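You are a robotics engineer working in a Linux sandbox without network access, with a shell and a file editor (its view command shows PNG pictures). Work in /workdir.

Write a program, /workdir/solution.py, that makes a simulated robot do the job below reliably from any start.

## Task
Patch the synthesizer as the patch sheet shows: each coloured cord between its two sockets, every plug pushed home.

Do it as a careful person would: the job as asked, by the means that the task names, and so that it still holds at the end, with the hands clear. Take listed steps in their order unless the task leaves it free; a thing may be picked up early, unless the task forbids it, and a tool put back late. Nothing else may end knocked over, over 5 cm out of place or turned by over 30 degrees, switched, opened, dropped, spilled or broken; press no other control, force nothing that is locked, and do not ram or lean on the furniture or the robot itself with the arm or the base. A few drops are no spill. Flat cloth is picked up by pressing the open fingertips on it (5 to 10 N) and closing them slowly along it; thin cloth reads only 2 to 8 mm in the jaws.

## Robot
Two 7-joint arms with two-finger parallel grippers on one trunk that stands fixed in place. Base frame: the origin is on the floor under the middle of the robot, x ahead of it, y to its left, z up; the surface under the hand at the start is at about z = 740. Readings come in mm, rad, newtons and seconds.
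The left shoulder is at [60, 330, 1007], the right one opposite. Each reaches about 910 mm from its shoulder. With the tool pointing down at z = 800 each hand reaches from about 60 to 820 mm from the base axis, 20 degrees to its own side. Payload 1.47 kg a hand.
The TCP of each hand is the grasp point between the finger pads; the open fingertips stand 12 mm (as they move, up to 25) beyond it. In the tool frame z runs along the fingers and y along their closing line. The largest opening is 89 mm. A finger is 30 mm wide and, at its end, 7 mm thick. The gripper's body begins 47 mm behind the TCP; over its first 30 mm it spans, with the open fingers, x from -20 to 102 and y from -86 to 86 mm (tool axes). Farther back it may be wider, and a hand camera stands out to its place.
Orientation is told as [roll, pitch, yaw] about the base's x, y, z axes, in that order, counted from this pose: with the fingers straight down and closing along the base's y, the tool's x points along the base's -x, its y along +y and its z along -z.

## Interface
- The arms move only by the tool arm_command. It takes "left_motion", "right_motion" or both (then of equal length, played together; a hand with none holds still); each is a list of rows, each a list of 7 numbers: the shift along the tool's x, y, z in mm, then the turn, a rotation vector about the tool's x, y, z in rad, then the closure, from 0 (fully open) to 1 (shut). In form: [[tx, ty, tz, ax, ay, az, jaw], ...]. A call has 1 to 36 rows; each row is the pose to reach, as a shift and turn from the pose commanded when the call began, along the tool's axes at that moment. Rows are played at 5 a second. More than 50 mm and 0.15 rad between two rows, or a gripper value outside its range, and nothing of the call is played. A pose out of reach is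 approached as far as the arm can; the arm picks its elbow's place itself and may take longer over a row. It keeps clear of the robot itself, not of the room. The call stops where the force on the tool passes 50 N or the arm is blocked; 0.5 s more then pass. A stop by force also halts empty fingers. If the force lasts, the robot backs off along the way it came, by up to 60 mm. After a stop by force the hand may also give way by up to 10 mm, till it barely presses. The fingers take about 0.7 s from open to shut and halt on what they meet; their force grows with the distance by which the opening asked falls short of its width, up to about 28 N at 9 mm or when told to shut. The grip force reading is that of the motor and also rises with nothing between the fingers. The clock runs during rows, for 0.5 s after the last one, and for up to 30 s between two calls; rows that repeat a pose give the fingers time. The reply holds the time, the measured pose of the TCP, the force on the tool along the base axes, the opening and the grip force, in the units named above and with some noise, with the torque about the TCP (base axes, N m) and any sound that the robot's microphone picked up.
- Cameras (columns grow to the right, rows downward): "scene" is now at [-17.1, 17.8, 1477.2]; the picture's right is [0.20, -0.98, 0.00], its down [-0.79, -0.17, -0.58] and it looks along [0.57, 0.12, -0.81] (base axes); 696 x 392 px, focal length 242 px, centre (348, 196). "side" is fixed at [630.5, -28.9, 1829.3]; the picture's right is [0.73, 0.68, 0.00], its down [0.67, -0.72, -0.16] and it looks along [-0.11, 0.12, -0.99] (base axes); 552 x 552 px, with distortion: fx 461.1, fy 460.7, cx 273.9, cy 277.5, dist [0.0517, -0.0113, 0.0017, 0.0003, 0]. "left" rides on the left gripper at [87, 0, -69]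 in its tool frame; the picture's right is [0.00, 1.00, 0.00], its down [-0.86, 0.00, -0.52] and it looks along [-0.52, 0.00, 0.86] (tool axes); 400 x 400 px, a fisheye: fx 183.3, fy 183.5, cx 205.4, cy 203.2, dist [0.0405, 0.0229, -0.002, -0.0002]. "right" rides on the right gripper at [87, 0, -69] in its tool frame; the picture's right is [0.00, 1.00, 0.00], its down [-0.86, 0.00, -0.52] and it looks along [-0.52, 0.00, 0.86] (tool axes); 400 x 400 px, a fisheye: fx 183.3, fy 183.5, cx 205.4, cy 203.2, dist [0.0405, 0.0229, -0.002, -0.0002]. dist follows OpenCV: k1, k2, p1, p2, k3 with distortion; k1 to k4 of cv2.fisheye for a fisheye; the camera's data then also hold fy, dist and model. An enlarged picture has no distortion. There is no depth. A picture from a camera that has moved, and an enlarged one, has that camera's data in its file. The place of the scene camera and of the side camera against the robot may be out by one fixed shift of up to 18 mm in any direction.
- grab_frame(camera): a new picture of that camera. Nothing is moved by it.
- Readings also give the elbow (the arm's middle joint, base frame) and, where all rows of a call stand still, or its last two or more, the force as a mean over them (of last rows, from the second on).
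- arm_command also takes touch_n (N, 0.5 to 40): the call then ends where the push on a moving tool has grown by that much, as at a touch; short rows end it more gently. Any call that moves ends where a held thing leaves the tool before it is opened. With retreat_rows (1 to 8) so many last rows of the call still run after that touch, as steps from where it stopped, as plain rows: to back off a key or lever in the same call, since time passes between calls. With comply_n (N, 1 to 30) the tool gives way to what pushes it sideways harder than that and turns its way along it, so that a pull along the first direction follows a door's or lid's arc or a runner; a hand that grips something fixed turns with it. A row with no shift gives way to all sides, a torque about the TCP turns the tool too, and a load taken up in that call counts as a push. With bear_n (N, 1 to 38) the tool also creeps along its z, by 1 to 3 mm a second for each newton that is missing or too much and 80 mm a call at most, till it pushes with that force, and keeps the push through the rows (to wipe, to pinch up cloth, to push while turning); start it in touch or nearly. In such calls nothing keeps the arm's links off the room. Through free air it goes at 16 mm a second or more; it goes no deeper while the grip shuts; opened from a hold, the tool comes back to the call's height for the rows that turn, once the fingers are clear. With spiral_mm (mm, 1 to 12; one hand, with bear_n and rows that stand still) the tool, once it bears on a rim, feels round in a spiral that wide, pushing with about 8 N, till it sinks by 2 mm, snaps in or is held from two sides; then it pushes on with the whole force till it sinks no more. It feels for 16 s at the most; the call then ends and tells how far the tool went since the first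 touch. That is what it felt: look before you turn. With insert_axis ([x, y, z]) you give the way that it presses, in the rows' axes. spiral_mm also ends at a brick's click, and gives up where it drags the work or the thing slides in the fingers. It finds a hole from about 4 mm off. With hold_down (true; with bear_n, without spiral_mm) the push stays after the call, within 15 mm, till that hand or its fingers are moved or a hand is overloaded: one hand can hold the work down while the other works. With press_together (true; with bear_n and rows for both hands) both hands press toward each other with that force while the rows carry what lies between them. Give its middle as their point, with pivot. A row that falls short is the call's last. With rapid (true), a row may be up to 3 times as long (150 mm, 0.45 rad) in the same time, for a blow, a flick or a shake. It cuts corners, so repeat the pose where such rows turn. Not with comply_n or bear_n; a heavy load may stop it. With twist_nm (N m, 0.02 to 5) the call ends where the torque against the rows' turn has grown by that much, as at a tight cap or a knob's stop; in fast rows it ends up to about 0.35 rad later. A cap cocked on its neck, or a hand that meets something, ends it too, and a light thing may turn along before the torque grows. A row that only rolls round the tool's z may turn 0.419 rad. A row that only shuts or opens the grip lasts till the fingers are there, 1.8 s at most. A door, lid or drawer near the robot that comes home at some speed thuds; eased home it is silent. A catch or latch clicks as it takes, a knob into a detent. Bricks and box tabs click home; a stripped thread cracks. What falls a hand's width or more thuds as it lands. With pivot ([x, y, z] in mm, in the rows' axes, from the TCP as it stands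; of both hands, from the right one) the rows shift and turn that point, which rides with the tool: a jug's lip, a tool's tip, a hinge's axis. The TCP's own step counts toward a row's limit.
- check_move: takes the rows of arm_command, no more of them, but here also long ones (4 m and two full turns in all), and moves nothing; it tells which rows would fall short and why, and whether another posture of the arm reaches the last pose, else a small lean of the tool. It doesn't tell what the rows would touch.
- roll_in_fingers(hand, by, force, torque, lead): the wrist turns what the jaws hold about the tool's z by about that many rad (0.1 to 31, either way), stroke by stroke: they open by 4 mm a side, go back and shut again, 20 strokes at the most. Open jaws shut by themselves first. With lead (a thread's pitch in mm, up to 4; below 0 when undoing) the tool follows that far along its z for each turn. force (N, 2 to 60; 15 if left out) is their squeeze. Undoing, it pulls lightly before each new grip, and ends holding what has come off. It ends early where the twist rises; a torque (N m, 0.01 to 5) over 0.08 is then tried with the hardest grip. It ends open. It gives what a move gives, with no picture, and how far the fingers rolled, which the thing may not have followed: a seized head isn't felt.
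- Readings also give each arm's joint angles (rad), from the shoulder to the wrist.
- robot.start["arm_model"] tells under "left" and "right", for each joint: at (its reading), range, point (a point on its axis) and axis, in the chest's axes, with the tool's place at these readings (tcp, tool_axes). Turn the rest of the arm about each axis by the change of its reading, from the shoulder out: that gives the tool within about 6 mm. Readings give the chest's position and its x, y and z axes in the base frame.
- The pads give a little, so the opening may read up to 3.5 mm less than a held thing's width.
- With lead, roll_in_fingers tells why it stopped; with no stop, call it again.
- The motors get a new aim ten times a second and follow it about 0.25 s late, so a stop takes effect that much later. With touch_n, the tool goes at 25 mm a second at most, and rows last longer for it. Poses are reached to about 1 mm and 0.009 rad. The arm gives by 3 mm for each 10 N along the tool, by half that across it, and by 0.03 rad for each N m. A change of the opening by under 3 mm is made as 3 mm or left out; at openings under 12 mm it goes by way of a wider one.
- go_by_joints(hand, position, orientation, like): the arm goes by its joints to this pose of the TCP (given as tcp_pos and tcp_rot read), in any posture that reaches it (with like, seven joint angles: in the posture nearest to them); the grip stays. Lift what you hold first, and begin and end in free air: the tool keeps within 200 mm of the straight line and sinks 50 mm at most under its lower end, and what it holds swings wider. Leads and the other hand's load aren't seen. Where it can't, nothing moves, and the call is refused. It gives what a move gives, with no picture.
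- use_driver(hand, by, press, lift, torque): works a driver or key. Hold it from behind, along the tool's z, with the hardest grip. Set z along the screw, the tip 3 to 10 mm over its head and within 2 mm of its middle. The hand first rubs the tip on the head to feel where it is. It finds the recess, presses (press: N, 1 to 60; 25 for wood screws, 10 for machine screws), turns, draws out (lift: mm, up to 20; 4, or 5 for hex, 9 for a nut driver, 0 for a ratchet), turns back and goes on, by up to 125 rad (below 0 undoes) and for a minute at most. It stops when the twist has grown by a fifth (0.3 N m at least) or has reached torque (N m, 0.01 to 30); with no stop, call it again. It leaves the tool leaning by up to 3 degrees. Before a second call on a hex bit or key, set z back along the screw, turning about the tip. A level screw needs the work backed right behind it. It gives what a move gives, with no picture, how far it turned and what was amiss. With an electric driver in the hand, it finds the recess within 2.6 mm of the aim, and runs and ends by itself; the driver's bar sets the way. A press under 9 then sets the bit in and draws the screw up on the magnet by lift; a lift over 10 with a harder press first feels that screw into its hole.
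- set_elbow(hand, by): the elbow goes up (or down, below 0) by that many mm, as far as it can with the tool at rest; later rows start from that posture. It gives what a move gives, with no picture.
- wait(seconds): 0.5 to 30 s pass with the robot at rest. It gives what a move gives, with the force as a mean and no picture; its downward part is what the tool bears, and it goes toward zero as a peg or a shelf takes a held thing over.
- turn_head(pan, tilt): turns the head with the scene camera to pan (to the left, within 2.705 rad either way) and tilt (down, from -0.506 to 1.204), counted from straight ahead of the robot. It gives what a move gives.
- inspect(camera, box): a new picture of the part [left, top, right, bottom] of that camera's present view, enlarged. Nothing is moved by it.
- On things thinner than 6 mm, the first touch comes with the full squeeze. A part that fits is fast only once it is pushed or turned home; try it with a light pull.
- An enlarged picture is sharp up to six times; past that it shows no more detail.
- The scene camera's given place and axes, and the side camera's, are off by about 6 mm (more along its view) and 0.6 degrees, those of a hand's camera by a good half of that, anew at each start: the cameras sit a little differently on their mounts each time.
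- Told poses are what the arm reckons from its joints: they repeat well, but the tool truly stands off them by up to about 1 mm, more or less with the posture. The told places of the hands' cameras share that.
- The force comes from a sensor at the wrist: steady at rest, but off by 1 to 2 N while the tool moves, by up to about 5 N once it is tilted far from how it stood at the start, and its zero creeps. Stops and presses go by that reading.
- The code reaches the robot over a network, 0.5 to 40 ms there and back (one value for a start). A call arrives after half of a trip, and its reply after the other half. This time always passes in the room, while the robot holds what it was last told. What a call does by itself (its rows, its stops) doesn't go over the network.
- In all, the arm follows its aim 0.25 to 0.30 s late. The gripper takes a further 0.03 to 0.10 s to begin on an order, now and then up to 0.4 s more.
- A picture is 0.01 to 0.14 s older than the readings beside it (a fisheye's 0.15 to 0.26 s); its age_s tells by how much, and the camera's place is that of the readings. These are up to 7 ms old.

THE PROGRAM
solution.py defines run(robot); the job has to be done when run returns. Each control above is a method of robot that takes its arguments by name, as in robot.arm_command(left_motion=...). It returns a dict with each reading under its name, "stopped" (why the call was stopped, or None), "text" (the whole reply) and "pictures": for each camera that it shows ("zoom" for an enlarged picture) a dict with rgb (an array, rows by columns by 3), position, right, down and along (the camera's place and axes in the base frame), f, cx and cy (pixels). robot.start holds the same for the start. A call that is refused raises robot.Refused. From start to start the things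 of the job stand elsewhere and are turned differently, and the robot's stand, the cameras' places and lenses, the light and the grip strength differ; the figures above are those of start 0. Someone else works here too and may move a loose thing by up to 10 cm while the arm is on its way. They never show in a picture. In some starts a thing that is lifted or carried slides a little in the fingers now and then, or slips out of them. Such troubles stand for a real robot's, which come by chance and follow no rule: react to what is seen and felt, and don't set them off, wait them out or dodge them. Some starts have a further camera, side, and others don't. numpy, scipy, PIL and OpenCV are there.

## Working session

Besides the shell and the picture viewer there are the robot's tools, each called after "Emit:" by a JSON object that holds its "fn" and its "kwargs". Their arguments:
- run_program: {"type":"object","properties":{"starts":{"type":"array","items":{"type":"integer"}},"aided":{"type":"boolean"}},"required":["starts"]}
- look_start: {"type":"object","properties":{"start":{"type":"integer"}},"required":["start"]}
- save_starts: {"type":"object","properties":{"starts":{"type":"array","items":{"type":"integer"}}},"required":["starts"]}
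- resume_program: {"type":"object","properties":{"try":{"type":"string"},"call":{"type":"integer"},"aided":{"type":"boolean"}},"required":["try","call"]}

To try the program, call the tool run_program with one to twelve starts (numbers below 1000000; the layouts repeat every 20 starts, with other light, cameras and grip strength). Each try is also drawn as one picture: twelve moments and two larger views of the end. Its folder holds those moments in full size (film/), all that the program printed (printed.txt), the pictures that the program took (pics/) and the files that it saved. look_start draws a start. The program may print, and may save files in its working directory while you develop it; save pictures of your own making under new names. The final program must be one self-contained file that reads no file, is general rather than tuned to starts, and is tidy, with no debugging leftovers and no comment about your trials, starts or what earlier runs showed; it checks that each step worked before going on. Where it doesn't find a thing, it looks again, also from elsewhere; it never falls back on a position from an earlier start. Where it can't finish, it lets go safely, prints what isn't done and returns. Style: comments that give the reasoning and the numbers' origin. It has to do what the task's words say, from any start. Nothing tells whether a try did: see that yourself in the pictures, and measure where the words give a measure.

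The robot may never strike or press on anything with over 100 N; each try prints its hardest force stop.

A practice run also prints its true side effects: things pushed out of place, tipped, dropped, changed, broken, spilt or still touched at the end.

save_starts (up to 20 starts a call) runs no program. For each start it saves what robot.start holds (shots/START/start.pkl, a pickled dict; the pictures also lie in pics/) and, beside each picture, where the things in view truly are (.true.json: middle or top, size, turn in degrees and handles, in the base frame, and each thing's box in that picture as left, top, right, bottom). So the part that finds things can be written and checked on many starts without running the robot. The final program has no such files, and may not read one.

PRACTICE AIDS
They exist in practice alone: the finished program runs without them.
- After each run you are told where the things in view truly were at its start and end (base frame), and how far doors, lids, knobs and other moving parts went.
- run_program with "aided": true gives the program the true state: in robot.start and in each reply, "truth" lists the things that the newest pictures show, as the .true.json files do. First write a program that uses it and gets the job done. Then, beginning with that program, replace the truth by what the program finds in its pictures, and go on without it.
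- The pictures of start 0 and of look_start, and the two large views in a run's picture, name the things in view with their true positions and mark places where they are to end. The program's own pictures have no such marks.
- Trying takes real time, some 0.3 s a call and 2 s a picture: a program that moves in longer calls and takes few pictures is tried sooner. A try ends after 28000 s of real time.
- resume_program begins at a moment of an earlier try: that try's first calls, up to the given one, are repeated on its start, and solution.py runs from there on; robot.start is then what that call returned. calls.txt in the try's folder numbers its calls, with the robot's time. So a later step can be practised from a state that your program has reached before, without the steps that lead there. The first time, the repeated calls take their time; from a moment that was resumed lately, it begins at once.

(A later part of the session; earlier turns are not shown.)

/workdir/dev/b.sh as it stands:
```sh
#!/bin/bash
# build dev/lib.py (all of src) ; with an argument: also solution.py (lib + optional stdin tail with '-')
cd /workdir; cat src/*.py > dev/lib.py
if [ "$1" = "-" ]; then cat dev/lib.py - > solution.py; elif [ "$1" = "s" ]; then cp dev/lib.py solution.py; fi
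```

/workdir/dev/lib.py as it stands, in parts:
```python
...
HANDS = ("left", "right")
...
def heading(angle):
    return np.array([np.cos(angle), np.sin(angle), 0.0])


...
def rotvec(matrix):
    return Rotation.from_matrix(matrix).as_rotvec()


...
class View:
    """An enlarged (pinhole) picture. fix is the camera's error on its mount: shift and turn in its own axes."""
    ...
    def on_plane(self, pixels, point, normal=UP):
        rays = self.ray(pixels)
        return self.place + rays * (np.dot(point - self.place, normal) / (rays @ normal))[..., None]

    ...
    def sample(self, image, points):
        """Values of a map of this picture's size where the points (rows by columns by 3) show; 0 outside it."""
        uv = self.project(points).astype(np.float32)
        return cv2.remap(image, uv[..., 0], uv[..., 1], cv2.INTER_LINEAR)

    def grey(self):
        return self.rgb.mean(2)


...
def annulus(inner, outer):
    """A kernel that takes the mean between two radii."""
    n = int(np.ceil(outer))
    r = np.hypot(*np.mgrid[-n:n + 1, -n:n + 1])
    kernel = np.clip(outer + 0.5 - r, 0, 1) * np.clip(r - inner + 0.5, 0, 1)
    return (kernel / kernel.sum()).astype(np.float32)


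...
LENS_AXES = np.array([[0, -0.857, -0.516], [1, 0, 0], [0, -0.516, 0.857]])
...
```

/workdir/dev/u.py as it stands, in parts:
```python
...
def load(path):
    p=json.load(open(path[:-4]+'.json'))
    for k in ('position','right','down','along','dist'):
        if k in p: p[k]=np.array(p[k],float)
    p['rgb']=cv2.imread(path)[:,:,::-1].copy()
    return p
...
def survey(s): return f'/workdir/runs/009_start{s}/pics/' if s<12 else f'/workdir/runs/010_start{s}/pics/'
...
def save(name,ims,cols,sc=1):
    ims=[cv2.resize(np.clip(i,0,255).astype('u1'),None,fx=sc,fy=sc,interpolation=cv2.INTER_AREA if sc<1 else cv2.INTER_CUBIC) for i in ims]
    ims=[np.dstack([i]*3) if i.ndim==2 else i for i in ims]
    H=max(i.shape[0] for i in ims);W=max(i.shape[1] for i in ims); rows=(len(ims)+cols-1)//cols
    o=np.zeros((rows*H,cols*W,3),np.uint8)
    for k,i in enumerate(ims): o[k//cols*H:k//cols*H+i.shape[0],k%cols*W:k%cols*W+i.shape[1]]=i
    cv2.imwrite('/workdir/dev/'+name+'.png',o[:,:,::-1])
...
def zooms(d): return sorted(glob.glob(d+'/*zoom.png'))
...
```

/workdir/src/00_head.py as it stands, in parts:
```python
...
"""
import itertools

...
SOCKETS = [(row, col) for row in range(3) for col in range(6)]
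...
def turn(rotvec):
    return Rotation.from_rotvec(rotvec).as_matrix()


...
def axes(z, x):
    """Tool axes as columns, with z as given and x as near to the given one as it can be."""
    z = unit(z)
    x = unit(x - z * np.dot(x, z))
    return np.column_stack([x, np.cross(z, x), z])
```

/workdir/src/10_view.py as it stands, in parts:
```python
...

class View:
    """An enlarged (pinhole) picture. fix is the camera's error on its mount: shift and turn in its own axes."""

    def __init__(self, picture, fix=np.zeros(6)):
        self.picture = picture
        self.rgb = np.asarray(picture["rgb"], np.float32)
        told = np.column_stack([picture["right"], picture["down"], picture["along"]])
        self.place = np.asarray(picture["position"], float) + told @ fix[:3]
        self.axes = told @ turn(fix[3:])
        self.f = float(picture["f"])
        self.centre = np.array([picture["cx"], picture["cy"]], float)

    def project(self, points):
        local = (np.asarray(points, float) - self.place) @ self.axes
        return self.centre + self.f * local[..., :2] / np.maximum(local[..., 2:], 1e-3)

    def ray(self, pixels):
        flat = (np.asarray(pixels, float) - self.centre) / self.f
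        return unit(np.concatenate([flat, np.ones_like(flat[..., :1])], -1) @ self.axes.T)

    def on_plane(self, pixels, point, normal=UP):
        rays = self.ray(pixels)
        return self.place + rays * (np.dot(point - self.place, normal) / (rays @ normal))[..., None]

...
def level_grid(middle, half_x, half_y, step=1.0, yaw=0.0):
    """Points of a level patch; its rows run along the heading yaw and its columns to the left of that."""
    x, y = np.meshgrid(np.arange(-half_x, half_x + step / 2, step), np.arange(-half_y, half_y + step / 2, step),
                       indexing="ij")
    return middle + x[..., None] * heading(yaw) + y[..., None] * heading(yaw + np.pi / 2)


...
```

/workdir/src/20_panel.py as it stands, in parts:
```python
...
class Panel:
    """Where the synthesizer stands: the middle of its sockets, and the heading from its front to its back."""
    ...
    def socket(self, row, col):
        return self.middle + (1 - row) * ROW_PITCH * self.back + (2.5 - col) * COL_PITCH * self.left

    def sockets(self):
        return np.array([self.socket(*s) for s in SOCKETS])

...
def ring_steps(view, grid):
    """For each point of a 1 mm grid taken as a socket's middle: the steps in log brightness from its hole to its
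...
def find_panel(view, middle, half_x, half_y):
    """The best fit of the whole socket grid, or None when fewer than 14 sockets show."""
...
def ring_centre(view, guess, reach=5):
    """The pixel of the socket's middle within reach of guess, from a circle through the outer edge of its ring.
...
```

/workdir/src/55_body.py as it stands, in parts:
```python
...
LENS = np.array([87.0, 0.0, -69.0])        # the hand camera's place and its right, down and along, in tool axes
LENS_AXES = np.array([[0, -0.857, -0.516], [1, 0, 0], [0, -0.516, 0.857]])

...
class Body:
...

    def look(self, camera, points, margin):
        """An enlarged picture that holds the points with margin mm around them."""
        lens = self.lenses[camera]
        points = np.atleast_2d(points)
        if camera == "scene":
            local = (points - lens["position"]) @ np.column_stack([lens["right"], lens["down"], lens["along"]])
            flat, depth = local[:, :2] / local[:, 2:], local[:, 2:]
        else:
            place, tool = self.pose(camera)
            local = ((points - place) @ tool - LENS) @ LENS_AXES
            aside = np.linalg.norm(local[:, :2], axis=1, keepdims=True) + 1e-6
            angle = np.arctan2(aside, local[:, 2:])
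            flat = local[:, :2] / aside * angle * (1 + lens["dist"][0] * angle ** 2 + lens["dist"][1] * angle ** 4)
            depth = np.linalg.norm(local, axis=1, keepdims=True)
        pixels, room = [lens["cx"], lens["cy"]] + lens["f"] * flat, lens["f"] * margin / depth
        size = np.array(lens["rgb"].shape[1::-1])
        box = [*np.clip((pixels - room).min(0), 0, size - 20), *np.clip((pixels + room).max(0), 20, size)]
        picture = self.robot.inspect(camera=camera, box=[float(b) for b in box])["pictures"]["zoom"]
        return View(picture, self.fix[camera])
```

```bash
cd /workdir/dev; cat > t9.py <<'E'
from u import *; from lib import *; import lib
from scipy.optimize import least_squares
S=pickle.load(open('cal_obs.pkl','rb'))
def finger(v,pose):
    # silhouette of the shut fingers in the plane x=15 (tool)
    p,R=pose; y,z=np.meshgrid(np.arange(-16,16,.1),np.arange(12,34,.1))
    return v.sample(v.grey(),p+np.dstack([np.full_like(y,15),y,z])@R.T)[::-1]
ims=[]
for s,mid,yaw,obs,D in S:
  for h in HANDS:
   for use in (3,5):
    def res(x,use):
        r=[x[:3]/3.5*.1,x[3:6]/.006*.1]
        for o in [o for o in obs if o[0]==h][:use]:
            v=View(o[1],x[:6]); X=x[6:9]+(1-o[2][:,:1])*37*heading(x[9])+(2.5-o[2][:,1:])*46*heading(x[9]+np.pi/2)
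            r.append((v.on_plane(o[3],X[0])-X)[:,:2].ravel())
        if use==3: r.append([(x[8]-790)/.5*.1])
        return np.concatenate(r)
    f=least_squares(res,np.r_[np.zeros(6),mid,yaw],args=(use,),loss='soft_l1',f_scale=.2,x_scale='jac'); x=f.x
    o=''
    if use==3:
        I=np.max([finger(View(pic,x[:6]),pose) for hh,pic,pose,w in D if hh==h+'f'],0); ims.append(I)
        th=(np.percentile(I,95)+np.percentile(I,10))/2; m=I<th
        row=np.median(m[130:190].sum(1)); cy=np.median([np.nonzero(r)[0].mean() for r in m[130:190]])
        top=np.median([34-.1*np.argmax(m[:,c]) for c in list(range(95,130))+list(range(190,225))])
        o='finger w %.1f y %.2f top %.2f'%(row/10,cy/10-16,top)
    print(s,h[0],use,'fix',x[:3],np.degrees(x[3:6]),'panel',x[6:9],'%.4f'%x[9],'rms %.2f'%np.std(f.fun[6:]),o)
save('a',ims,6,.8)
E
python3 t9.py
```

```text
1 l 3 fix [-0.22 -1.55 -6.24] [-0.16  0.02 -0.01] panel [577.76 -38.2  790.25] 0.1641 rms 0.11 finger w 12.4 y -0.50 top 29.40
1 l 5 fix [-0.4  -0.62 -7.48] [-0.11  0.07 -0.05] panel [577.79 -38.13 791.75] 0.1648 rms 0.12 
1 r 3 fix [-0.97  0.02  3.06] [0.27 0.16 0.27] panel [577.17 -39.05 789.91] 0.1603 rms 0.11 finger w 11.8 y -0.05 top 29.95
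1 r 5 fix [-0.65  0.29  2.39] [0.22 0.09 0.03] panel [576.98 -39.02 790.62] 0.1635 rms 0.19 
7 l 3 fix [ 2.62 -2.65 -7.69] [-0.27  0.29  0.07] panel [589.55  68.91 790.03] 0.1798 rms 0.56 finger w 11.0 y 0.15 top 21.80
7 l 5 fix [ 3.38 -2.5  -7.94] [-0.27  0.08  0.25] panel [589.42  68.6  790.15] 0.1757 rms 0.52 
7 r 3 fix [0.66 1.34 4.91] [-0.28  0.54 -0.17] panel [590.59  68.98 790.22] 0.1860 rms 0.53 finger w 12.3 y -0.55 top 22.40
7 r 5 fix [-5.18  1.4   3.06] [-0.85  2.34 -3.25] panel [586.82  70.38 793.13] 0.2487 rms 10.25 
13 l 3 fix [-1.58  3.41  4.58] [-0.07  0.35  0.18] panel [462.36  -9.89 790.16] 0.0090 rms 0.11 finger w 14.8 y -1.92 top 31.60
13 l 5 fix [-2.04  3.62  4.81] [0.07 0.48 0.24] panel [462.41  -9.83 789.9 ] 0.0086 rms 0.15 
13 r 3 fix [1.8  2.52 4.34] [-0.04  0.55 -0.29] panel [461.22  -9.7  789.97] 0.0182 rms 0.11 finger w 16.6 y 2.05 top 34.00
13 r 5 fix [2.82 3.12 3.92] [0.06 0.21 0.1 ] panel [461.64  -9.91 790.45] 0.0094 rms 0.10 
17 l 3 fix [ 3.78 -0.71  3.76] [-0.19  0.11  0.06] panel [645.41 -32.47 790.25] -0.3286 rms 0.08 finger w 11.3 y 0.00 top 22.70
17 l 5 fix [ 3.28 -0.55  3.36] [-0.19  0.3  -0.27] panel [645.8  -32.38 790.64] -0.3222 rms 0.14 
17 r 3 fix [-0.87  2.03  5.59] [-0.05 -0.05 -0.11] panel [644.93 -32.65 790.01] -0.3340 rms 0.06 finger w 11.9 y 0.30 top 23.10
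17 r 5 fix [-0.34  2.57  5.03] [ 0.   -0.23  0.1 ] panel [645.12 -32.88 790.6 ] -0.3392 rms 0.13 
19 l 3 fix [-0.68 -2.31 -2.18] [ 0.32 -0.15  0.3 ] panel [ 683.87 -148.04  790.07] 0.2868 rms 0.18 finger w 20.1 y 0.51 top 21.60
19 l 5 fix [-0.65 -1.82 -3.3 ] [ 0.31 -0.12  0.16] panel [ 684.15 -147.83  791.17] 0.2887 rms 0.18 
19 r 3 fix [ 0.85 -0.82 -6.51] [-0.17  0.04 -0.16] panel [ 683.92 -147.18  789.79] 0.2852 rms 0.27 finger w 15.3 y -3.10 top 23.65
19 r 5 fix [-0.02 -0.93 -5.8 ] [-0.1   0.29 -0.25] panel [ 683.68 -147.21  788.98] 0.2886 rms 0.24 
25 l 3 fix [3.8  1.97 1.93] [-0.39 -0.08  0.9 ] panel [686.27  18.15 789.67] 0.0074 rms 13.62 finger w 11.1 y -1.00 top 29.45
25 l 5 fix [-20.18 -12.94  20.83] [-1.67  3.17 -0.58] panel [673.21  25.98 774.36] 0.0682 rms 9.92 
25 r 3 fix [ 3.01 -0.8   2.5 ] [-0.5  -1.58  1.28] panel [688.27  17.02 789.89] -0.0090 rms 13.62 finger w 11.9 y 1.56 top 34.00
25 r 5 fix [-8.54 -1.01 -2.47] [-1.53  1.53 -2.57] panel [682.57  20.18 796.43] 0.0864 rms 13.23 
```

```bash
cd /workdir/dev; cat > t10.py <<'E'
from u import *; from lib import *; import lib
from scipy.optimize import least_squares
S=pickle.load(open('cal_obs.pkl','rb'))
for s,mid,yaw,obs,D in S:
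  for h in HANDS:
    o_=''
    for o in [o for o in obs if o[0]==h]:
        v=View(o[1]); X=v.on_plane(o[3],np.array([0,0,790.])); A=np.c_[np.ones(len(X)),1-o[2][:,0],2.5-o[2][:,1]]
        c=np.linalg.lstsq(A,X[:,:2],rcond=None)[0]; o_+=' %s %s %.2f |'%(c[0].round(),np.linalg.norm(c[1:],axis=1).round(1),np.std(A@c-X[:,:2]))
    print(s,h[0],o_)
E
python3 t10.py
```

```text
1 l  [575. -36.] [36.  44.8] 0.03 | [576. -39.] [36.  44.7] 0.06 | [578. -36.] [36.  44.8] 0.03 | [579. -33.] [36.5 45.4] 0.04 | [578. -36.] [36.  44.8] 0.04 |
1 r  [577. -39.] [37.6 46.7] 0.07 | [578. -38.] [37.7 46.9] 0.04 | [577. -37.] [37.8 47.1] 0.14 | [577. -38.] [37.6 46.9] 0.13 | [576. -38.] [37.6 46.9] 0.13 |
7 l  [587.  74.] [35.1 44.9] 0.38 | [583.  69.] [35.1 44.2] 0.38 | [592.  70.] [35.7 44.6] 0.14 | [590.  73.] [35.5 44.4] 0.30 | [593.  72.] [35.8 44.9] 0.22 |
7 r  [592.  73.] [37.  47.1] 0.41 | [588.  70.] [37.4 47. ] 0.17 | [595.  69.] [37.3 46.9] 0.37 | [561.  62.] [37.3 46.6] 0.15 | [595.  71.] [37.5 47.3] 0.33 |
13 l  [466. -13.] [37.5 46.8] 0.10 | [465.  -7.] [37.4 46.3] 0.13 | [459. -13.] [37.6 46.6] 0.05 | [461. -15.] [37.6 46.6] 0.04 | [461. -14.] [37.7 46.8] 0.03 |
13 r  [463.  -4.] [37.5 46.6] 0.08 | [457.  -9.] [37.4 46.5] 0.05 | [467. -10.] [37.6 46.8] 0.09 | [468.  -9.] [36.9 46.1] 0.14 | [466.  -7.] [37.9 47.2] 0.09 |
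17 l  [648. -30.] [37.8 47. ] 0.05 | [642. -32.] [37.7 46.8] 0.06 | [649. -36.] [37.8 46.9] 0.06 | [649. -34.] [38.  47.1] 0.08 | [650. -33.] [38.1 47.3] 0.04 |
17 r  [649. -32.] [37.8 47. ] 0.04 | [645. -29.] [37.9 47. ] 0.07 | [646. -35.] [37.8 46.9] 0.05 | [648. -37.] [37.2 46.2] 0.15 | [647. -36.] [37.8 46.9] 0.04 |
19 l  [ 680. -146.] [36.9 45.9] 0.04 | [ 683. -152.] [37.  46.1] 0.08 | [ 687. -144.] [37.1 46. ] 0.04 | [ 687. -142.] [37.7 46.7] 0.04 | [ 684. -144.] [36.8 45.7] 0.05 |
19 r  [ 682. -149.] [35.7 44.4] 0.05 | [ 683. -150.] [35.8 44.5] 0.04 | [ 684. -149.] [35.9 44.5] 0.04 | [ 683. -147.] [36.  44.7] 0.15 | [ 685. -148.] [35.9 44.7] 0.08 |
25 l  [656.  20.] [36.8 45.8] 0.05 | [684.  25.] [36.4 45.8] 0.29 | [689.  13.] [36.6 45.9] 0.14 | [654.  14.] [36.6 45.3] 0.08 | [655.  15.] [37.3 46.3] 0.04 |
25 r  [653.  17.] [37.3 46.4] 0.06 | [689.  22.] [37.2 46.5] 0.18 | [686.  16.] [36.7 46.1] 0.39 | [652.  13.] [36.8 45.4] 0.27 | [687.  16.] [36.4 46. ] 0.43 |
```

View /workdir/dev/a.png

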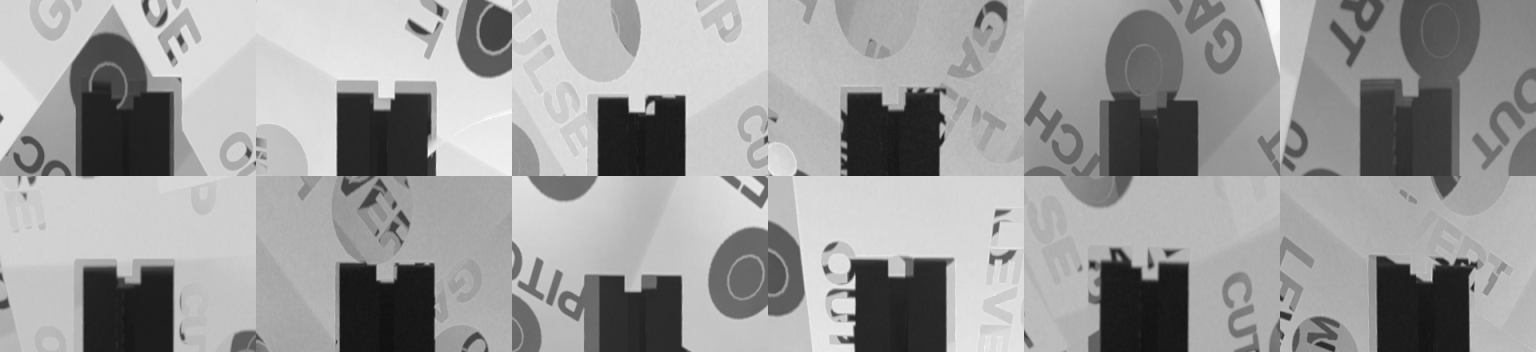

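```bash
cd /workdir/dev; cat > t11.py <<'E'
from u import *; from lib import *; import lib
S=pickle.load(open('cal_obs.pkl','rb')); ims=[]
for s,mid,yaw,obs,D in S[:3]:
  for h in HANDS:
    L=[]
    for hh,pic,(p,R),w in D:
        if hh==h+'f':
            v=View(pic); print(s,h,(v.place-p)@R,np.degrees(rotvec(LENS_AXES.T@R.T@v.axes)),v.f,v.centre,w,pic['age_s']); L.append(v.grey())
    ims.append(np.dstack(L))
save('a',ims,6,.65)
E
python3 t11.py
```

```text
Traceback (most recent call last):
  File "/workdir/dev/t11.py", line 6, in <module>
    for hh,pic,(p,R),w in D:
               ^^^^^
TypeError: cannot unpack non-iterable NoneType object
```

View /workdir/dev/a.png

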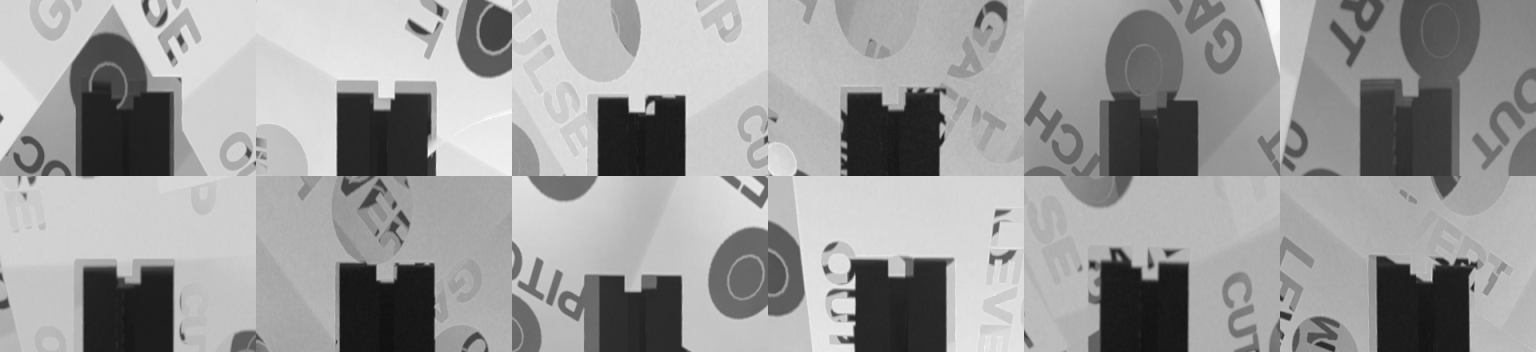

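```bash
cd /workdir/dev; sed -i 's/in D:/in D[1:]:/' t11.py; python3 t11.py
```

```text
1 left [ 87.06  -0.6  -69.9 ] [-0.05 -0.16  0.03] 997.2 [199.8  54.9] 0.0 0.205
1 left [ 87.28   0.61 -70.13] [ 0.02 -0.07  0.07] 997.2 [199.8  54.9] 0.0 0.205
1 left [ 86.09  -0.23 -69.67] [-0.19 -0.07  0.07] 997.2 [199.8  54.9] 0.0 0.215
1 right [ 86.79  -0.67 -69.47] [-0.03 -0.05  0.08] 997.2 [199.8  54.9] 0.0 0.192
1 right [ 87.41   0.25 -69.56] [-0.14 -0.01  0.17] 997.2 [199.8  54.9] 0.0 0.191
1 right [ 86.28   0.   -69.43] [-0.17 -0.15  0.02] 997.2 [199.8  54.9] 0.0 0.201
7 left [ 85.96   0.49 -70.27] [-0.05 -0.    0.11] 997.2 [199.8  54.9] 0.0 0.189
7 left [ 86.    -0.56 -69.9 ] [-0.1  -0.07  0.12] 997.2 [199.8  54.9] 0.0 0.207
7 left [ 87.18   0.46 -69.77] [-0.09 -0.08  0.15] 997.2 [199.8  54.9] 0.0 0.19
7 right [ 86.43   0.08 -69.33] [-0.13 -0.04  0.07] 997.2 [199.8  54.9] 0.0 0.204
7 right [ 86.74  -0.52 -69.2 ] [-0.1  -0.07  0.16] 997.2 [199.8  54.9] 0.0 0.222
7 right [ 86.88   0.19 -69.5 ] [-0.09 -0.02  0.13] 997.2 [199.8  54.9] 0.0 0.214
13 left [ 87.31  -0.6  -70.07] [-0.1 -0.  -0. ] 997.2 [199.8  54.9] 0.0 0.179
13 left [ 87.03   0.71 -69.77] [-0.04 -0.06 -0.04] 997.2 [199.8  54.9] 0.0 0.196
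13 left [ 86.27  -0.75 -69.83] [-0.13  0.09  0.08] 997.2 [199.8  54.9] 0.0 0.192
13 right [ 87.01  -0.16 -69.33] [-0.13 -0.08 -0.05] 997.2 [199.8  54.9] 0.0 0.21
13 right [ 86.87   0.46 -69.2 ] [-0.03  0.    0.03] 997.2 [199.8  54.9] 0.0 0.203
13 right [ 86.64  -0.43 -69.4 ] [-0.17 -0.01  0.01] 997.2 [199.8  54.9] 0.0 0.19
```

View /workdir/dev/a.png

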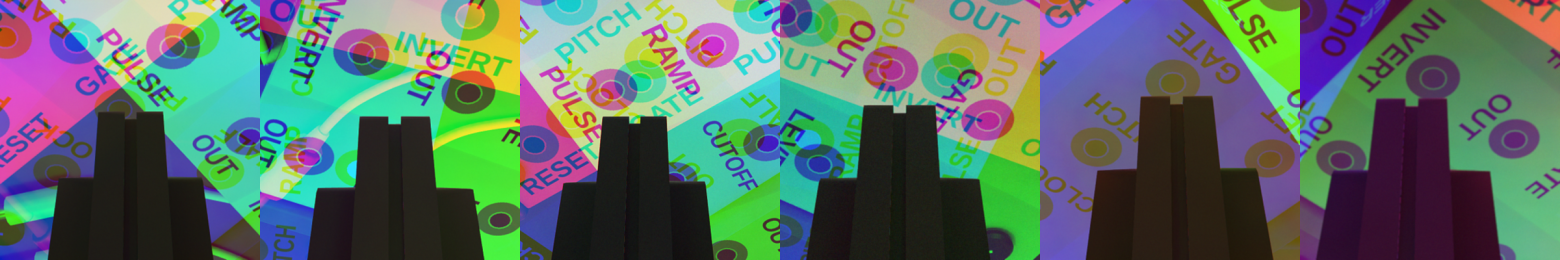

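```bash
cd /workdir && python3 - <<'E'
p='src/10_view.py'; s=open(p).read()
old=s[s.index('class View'):s.index('    def project')]
new='''class View:
    """An enlarged (pinhole) picture, with the camera's place and its axes: right, down and along as columns."""

    def __init__(self, picture, place, camera_axes):
        self.picture, self.place, self.axes = picture, place, camera_axes
        self.rgb = np.asarray(picture["rgb"], np.float32)
        self.f = float(picture["f"])
        self.centre = np.array([picture["cx"], picture["cy"]], float)

    def fixed(self, fix):
        """The same picture with the camera shifted and turned in its own axes."""
        other = copy.copy(self)
        other.place, other.axes = self.place + self.axes @ fix[:3], self.axes @ turn(fix[3:])
        return other

'''
s=s.replace(old,new); open(p,'w').write(s)
p='src/00_head.py'; s=open(p).read(); s=s.replace("import itertools","import copy\nimport itertools"); open(p,'w').write(s)
p='src/55_body.py'; s=open(p).read()
s=s.replace("LENS_AXES = np.array([[0, -0.857, -0.516], [1, 0, 0], [0, -0.516, 0.857]])","LENS_AXES = axes([-0.516, 0, 0.857], np.array([0.0, 1.0, 0.0]))")
old=s[s.index('    def look('):]
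new='''    def camera(self, name):
        """A camera's place and axes before calibration. A hand's is reckoned from the tool's pose, so that what it
        sees is placed exactly relative to the tool; the place that the pictures tell strays by 0.7 mm from that."""
        if name == "scene":
            lens = self.lenses[name]
            return np.array(lens["position"]), np.column_stack([lens["right"], lens["down"], lens["along"]])
        place, tool = self.pose(name)
        return place + tool @ LENS, tool @ LENS_AXES

    def look(self, name, points, margin):
        """An enlarged picture that holds the points with margin mm around them."""
        lens = self.lenses[name]
        place, camera_axes = self.camera(name)
        local = (np.atleast_2d(points) - place) @ camera_axes
        if name == "scene":
            flat, depth = local[:, :2] / local[:, 2:], local[:, 2:]
        else:  # a fisheye: the distance from the picture's centre goes with the angle
            aside = np.linalg.norm(local[:, :2], axis=1, keepdims=True) + 1e-6
            angle = np.arctan2(aside, local[:, 2:])
            flat = local[:, :2] / aside * angle * (1 + lens["dist"][0] * angle ** 2 + lens["dist"][1] * angle ** 4)
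            depth = np.linalg.norm(local, axis=1, keepdims=True)
        pixels, room = [lens["cx"], lens["cy"]] + lens["f"] * flat, lens["f"] * margin / depth
        size = np.array(lens["rgb"].shape[1::-1])
        box = [*np.clip((pixels - room).min(0), 0, size - 20), *np.clip((pixels + room).max(0), 20, size)]
        picture = self.robot.inspect(camera=name, box=[float(b) for b in box])["pictures"]["zoom"]
        return View(picture, place, camera_axes).fixed(self.fix[name])


'''
s=s.replace(old,new); open(p,'w').write(s)
E
dev/b.sh; cd dev; cat >> u.py <<'E'
def told(pic):
    import lib
    if isinstance(pic,str): pic=load(pic)
    return lib.View(pic,np.array(pic['position']),np.c_[pic['right'],pic['down'],pic['along']])
E
cat > t9.py <<'E'
from u import *; from lib import *; import lib
from scipy.optimize import least_squares
def hv(pic,pose): return View(pic,pose[0]+pose[1]@LENS,pose[1]@LENS_AXES)
def finger(v,pose):
    p,R=pose; y,z=np.meshgrid(np.arange(-16,16,.1),np.arange(12,34,.1))
    I=v.sample(v.grey(),p+np.dstack([np.full_like(y,15),y,z])@R.T)[::-1]; return np.log(I+3)
ims=[]
for s in (1,7,13,17,19,25):
  D,mid,yaw=pickle.load(open(f'../runs/012_start{s}/cal.pkl','rb'))
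  P=find_panel(told(D[0][1]),[630,-50],220,330); print(P.middle,mid)
  for h in HANDS:
   obs=[]
   for hh,pic,pose,w in D[1:]:
    if hh!=h: continue
    v=hv(pic,pose); g=level_grid(P.middle,120,180); r=np.clip(np.minimum(*ring_steps(v,g)),0,.6); best=(0,)
    for dy in (-.02,0,.02):
        off=np.rint(Panel([0,0,0],P.yaw+dy).sockets()[:,:2]).astype(int)+[120,180]
        T=sum(r[i-25:i+26,j-25:j+26] for i,j in off)
        if T.max()>best[0]: best=T.max(),Panel(P.middle+[*(np.array(np.unravel_index(T.argmax(),T.shape))-25),0],P.yaw+dy)
    uv=[ring_centre(v,p) for p in best[1].sockets()]; ok=[k for k in range(18) if uv[k] is not None]
    obs.append((v,np.array([SOCKETS[k] for k in ok]),np.array([uv[k] for k in ok])))
   for use in (3,5):
    def res(x,use):
        r=[x[:3]/3.5*.1,x[3:6]/.006*.1]
        for v,k,uv in obs[:use]:
            X=x[6:9]+(1-k[:,:1])*37*heading(x[9])+(2.5-k[:,1:])*46*heading(x[9]+np.pi/2)
            r.append((v.fixed(x[:6]).on_plane(uv,X[0])-X)[:,:2].ravel())
        if use==3: r.append([(x[8]-790)/.5*.1])
        return np.concatenate(r)
    f=least_squares(res,np.r_[np.zeros(6),P.middle,P.yaw],args=(use,),loss='soft_l1',f_scale=.2,x_scale='jac'); x=f.x
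    I=np.mean([finger(hv(pic,pose).fixed(x[:6]),pose) for hh,pic,pose,w in D[1:] if hh==h+'f'],0)
    gy=np.gradient(I[120:190].mean(0)); l,r=gy[:160].argmin(),160+gy[160:].argmax(); c=(l+r)//2
    top=np.gradient(np.r_[I[:,c-55:c-20].T,I[:,c+20:c+55].T].mean(0))[40:140].argmin()+40
    print(s,h[0],use,'fix',x[:3],np.degrees(x[3:6]),'panel',x[6:9],'%.4f'%x[9],'rms %.2f'%np.std(f.fun[6:]),'finger w %.1f y %.2f top %.1f'%((r-l)/10,(l+r)/20-16,33.9-top/10))
E
python3 t9.py
```

```text
[577. -39. 790.] [577. -39. 790.]
1 l 3 fix [-0.35 -0.72 -6.91] [-0.21  0.02 -0.06] panel [576.97 -38.64 790.29] 0.1667 rms 0.13 finger w 12.2 y -0.20 top 23.2
1 l 5 fix [ 0.14 -0.42 -7.27] [-0.17 -0.12  0.16] panel [576.85 -38.82 790.62] 0.1617 rms 0.14 finger w 12.3 y -0.05 top 22.8
1 r 3 fix [-0.91  0.37  2.78] [0.09 0.08 0.33] panel [577.06 -39.82 789.9 ] 0.1605 rms 0.08 finger w 12.1 y -0.05 top 22.9
1 r 5 fix [-1.43  0.53  2.44] [ 0.09  0.29 -0.09] panel [576.68 -39.52 790.24] 0.1682 rms 0.11 finger w 12.1 y -0.05 top 22.6
[578.  71. 790.] [578.  71. 790.]
7 l 3 fix [-17.16  -7.57 -10.15] [-0.42 -0.69  2.06] panel [567.66  79.58 789.08] 0.1416 rms 12.08 finger w 6.3 y -2.25 top 29.0
7 l 5 fix [ 10.2  -24.66  27.26] [-2.57 -4.98  6.57] panel [570.91  63.59 756.09] 0.0475 rms 8.55 finger w 16.0 y -8.00 top 28.1
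7 r 3 fix [1.28 1.89 5.05] [-0.33  0.28 -0.05] panel [554.62  62.45 790.17] 0.1852 rms 0.08 finger w 12.2 y 0.00 top 22.7
7 r 5 fix [1.31 1.49 5.47] [-0.38  0.29  0.13] panel [554.86  62.49 789.65] 0.1816 rms 0.18 finger w 12.2 y 0.00 top 23.3
[472. -12. 790.] [472. -12. 790.]
13 l 3 fix [74.36 25.41 16.71] [ -0.39 -22.99  39.56] panel [437.1  -27.85 790.16] -0.7919 rms 9.84 finger w 16.2 y -7.90 top 29.2
13 l 5 fix [16.52 -3.65  0.52] [ 0.19 -0.6   3.46] panel [478.1  -16.06 786.76] -0.0517 rms 7.63 finger w 13.0 y -0.90 top 28.7
13 r 3 fix [-79.34  31.57  20.6 ] [  0.09  26.38 -44.06] panel [427.5    5.13 790.23] 0.9067 rms 9.32 finger w 2.4 y 1.10 top 26.0
13 r 5 fix [ 0.59 -0.32  1.65] [-0.04 -0.47 -1.44] panel [467.03  -8.61 791.85] 0.0274 rms 7.20 finger w 12.8 y -3.30 top 28.3
[655. -37. 790.] [655. -37. 790.]
17 l 3 fix [16.85  2.33  5.4 ] [ -0.32 -10.89  17.91] panel [638.49 -46.5  789.59] -0.6954 rms 10.28 finger w 23.4 y -2.70 top 24.8
17 l 5 fix [-4.39 -5.56  3.53] [-0.74  0.31 -0.92] panel [654.02 -37.26 789.31] -0.3150 rms 7.33 finger w 16.7 y -5.55 top 29.9
17 r 3 fix [-0.51  2.53  5.34] [-0.2  -0.1  -0.04] panel [645.1  -32.69 790.14] -0.3364 rms 0.06 finger w 12.2 y 0.40 top 22.9
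17 r 5 fix [-0.59  2.76  5.08] [-0.16 -0.07 -0.17] panel [644.97 -32.58 790.4 ] -0.3339 rms 0.11 finger w 12.2 y 0.40 top 22.6
[ 686. -163.  790.] [ 686. -163.  790.]
19 l 3 fix [-1.22 -1.09 -2.94] [0.36 0.02 0.17] panel [ 683.23 -147.54  790.11] 0.2888 rms 0.17 finger w 12.1 y -0.25 top 21.3
19 l 5 fix [-0.65 -1.71 -2.85] [ 0.25 -0.12  0.26] panel [ 683.25 -147.67  789.84] 0.2865 rms 0.17 finger w 12.1 y 0.05 top 22.0
19 r 3 fix [ 1.07  0.26 -6.85] [-0.09 -0.04 -0.06] panel [ 683.76 -147.47  789.84] 0.2822 rms 0.26 finger w 12.2 y 0.60 top 23.1
19 r 5 fix [ 0.91 -0.32 -5.8 ] [-0.1   0.03 -0.01] panel [ 683.87 -147.55  788.58] 0.2821 rms 0.24 finger w 12.2 y 0.60 top 24.2
[671.  17. 790.] [671.  17. 790.]
25 l 3 fix [-27.88  -1.21  -2.24] [-0.31  3.39 -5.7 ] panel [672.31  38.23 790.36] 0.1333 rms 12.07 finger w 10.7 y -4.65 top 24.3
25 l 5 fix [-14.07   3.67   5.44] [-1.2   0.67 -0.05] panel [668.2   21.96 792.42] 0.0222 rms 6.65 finger w 20.8 y -5.20 top 27.3
25 r 3 fix [-1.35  1.35  2.22] [-0.28 -0.25 -0.15] panel [651.09  18.2  790.04] 0.0262 rms 0.11 finger w 12.2 y 0.30 top 22.1
25 r 5 fix [-1.33  0.11  3.65] [-0.34 -0.26 -0.11] panel [651.12  18.29 788.15] 0.0252 rms 0.16 finger w 12.2 y 0.30 top 24.2
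```

```bash
cd /workdir/dev; cat > t12.py <<'E'
from u import *; from lib import *; import lib
def maps(v,grid):
    light=np.log(v.sample(v.grey(),grid)+8); k=annulus(4.6,7.2)
    hole,ring,around=(cv2.filter2D(light,-1,annulus(*r)) for r in ((-1,2.3),(4.6,7.2),(9.4,11)))
    sd=np.sqrt(np.maximum(cv2.filter2D(light**2,-1,k)-ring**2,0)); return ring-hole,around-ring,sd
for s in range(0,20,1):
    v=told(zooms(survey(s))[2]); P=find_panel(v,[630,-50],220,330); o=[]
    for r in (0,1,2,-1):
      for c in range(6):
        p=P.socket(r,c); g=level_grid(p,20,20); a,b,sd=maps(v,g)
        if r>=0:
            q=v.on_plane(ring_centre(v,p),p); a,b,sd=maps(v,level_grid(q,20,20)); o.append([a[20,20],b[20,20],sd[20,20]])
        else:
            m=np.minimum(a,b)[16:25,16:25]; m2=(np.minimum(a,b)-2*sd)[16:25,16:25]; o.append([m.max(),m2.max(),0])
    o=np.array(o); print(s,'socket hole',o[:18,0].min().round(2),'ring',o[:18,1].min().round(2),o[:18,1].max().round(2),'sd',o[:18,2].max().round(2),'knob',o[18:,:2].max(0))
E
python3 t12.py
```

```text
0 socket hole 0.98 ring 0.7 0.8 sd 0.11 knob [ 0.6  -0.73]
1 socket hole 0.88 ring 0.67 0.75 sd 0.1 knob [ 0.64 -0.47]
2 socket hole 0.97 ring 0.7 0.77 sd 0.12 knob [ 0.59 -0.6 ]
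3 socket hole 0.98 ring 0.72 0.81 sd 0.12 knob [ 0.6  -0.76]
4 socket hole 0.95 ring 0.7 0.8 sd 0.11 knob [ 0.62 -0.62]
5 socket hole 0.9 ring 0.65 0.75 sd 0.1 knob [ 0.58 -0.65]
6 socket hole 0.85 ring 0.73 0.82 sd 0.11 knob [ 0.6  -0.67]
7 socket hole 0.98 ring 0.72 0.8 sd 0.13 knob [ 0.6  -0.56]
8 socket hole 0.95 ring 0.72 0.82 sd 0.11 knob [ 0.65 -0.62]
9 socket hole 0.94 ring 0.68 0.78 sd 0.12 knob [ 0.62 -0.64]
10 socket hole 0.9 ring 0.69 0.79 sd 0.1 knob [ 0.69 -0.51]
11 socket hole 0.93 ring 0.7 0.79 sd 0.11 knob [ 0.65 -0.52]
12 socket hole 0.91 ring 0.71 0.77 sd 0.11 knob [ 0.63 -0.59]
13 socket hole 1.09 ring 0.72 0.83 sd 0.1 knob [ 0.61 -0.76]
14 socket hole 0.92 ring 0.72 0.82 sd 0.1 knob [ 0.69 -0.57]
15 socket hole 0.89 ring 0.73 0.84 sd 0.12 knob [ 0.62 -0.7 ]
16 socket hole 0.95 ring 0.63 0.77 sd 0.11 knob [ 0.59 -0.73]
17 socket hole 0.91 ring 0.64 0.69 sd 0.11 knob [ 0.54 -0.59]
18 socket hole 0.9 ring 0.67 0.71 sd 0.1 knob [ 0.63 -0.5 ]
19 socket hole 0.92 ring 0.67 0.73 sd 0.1 knob [ 0.56 -0.61]
```

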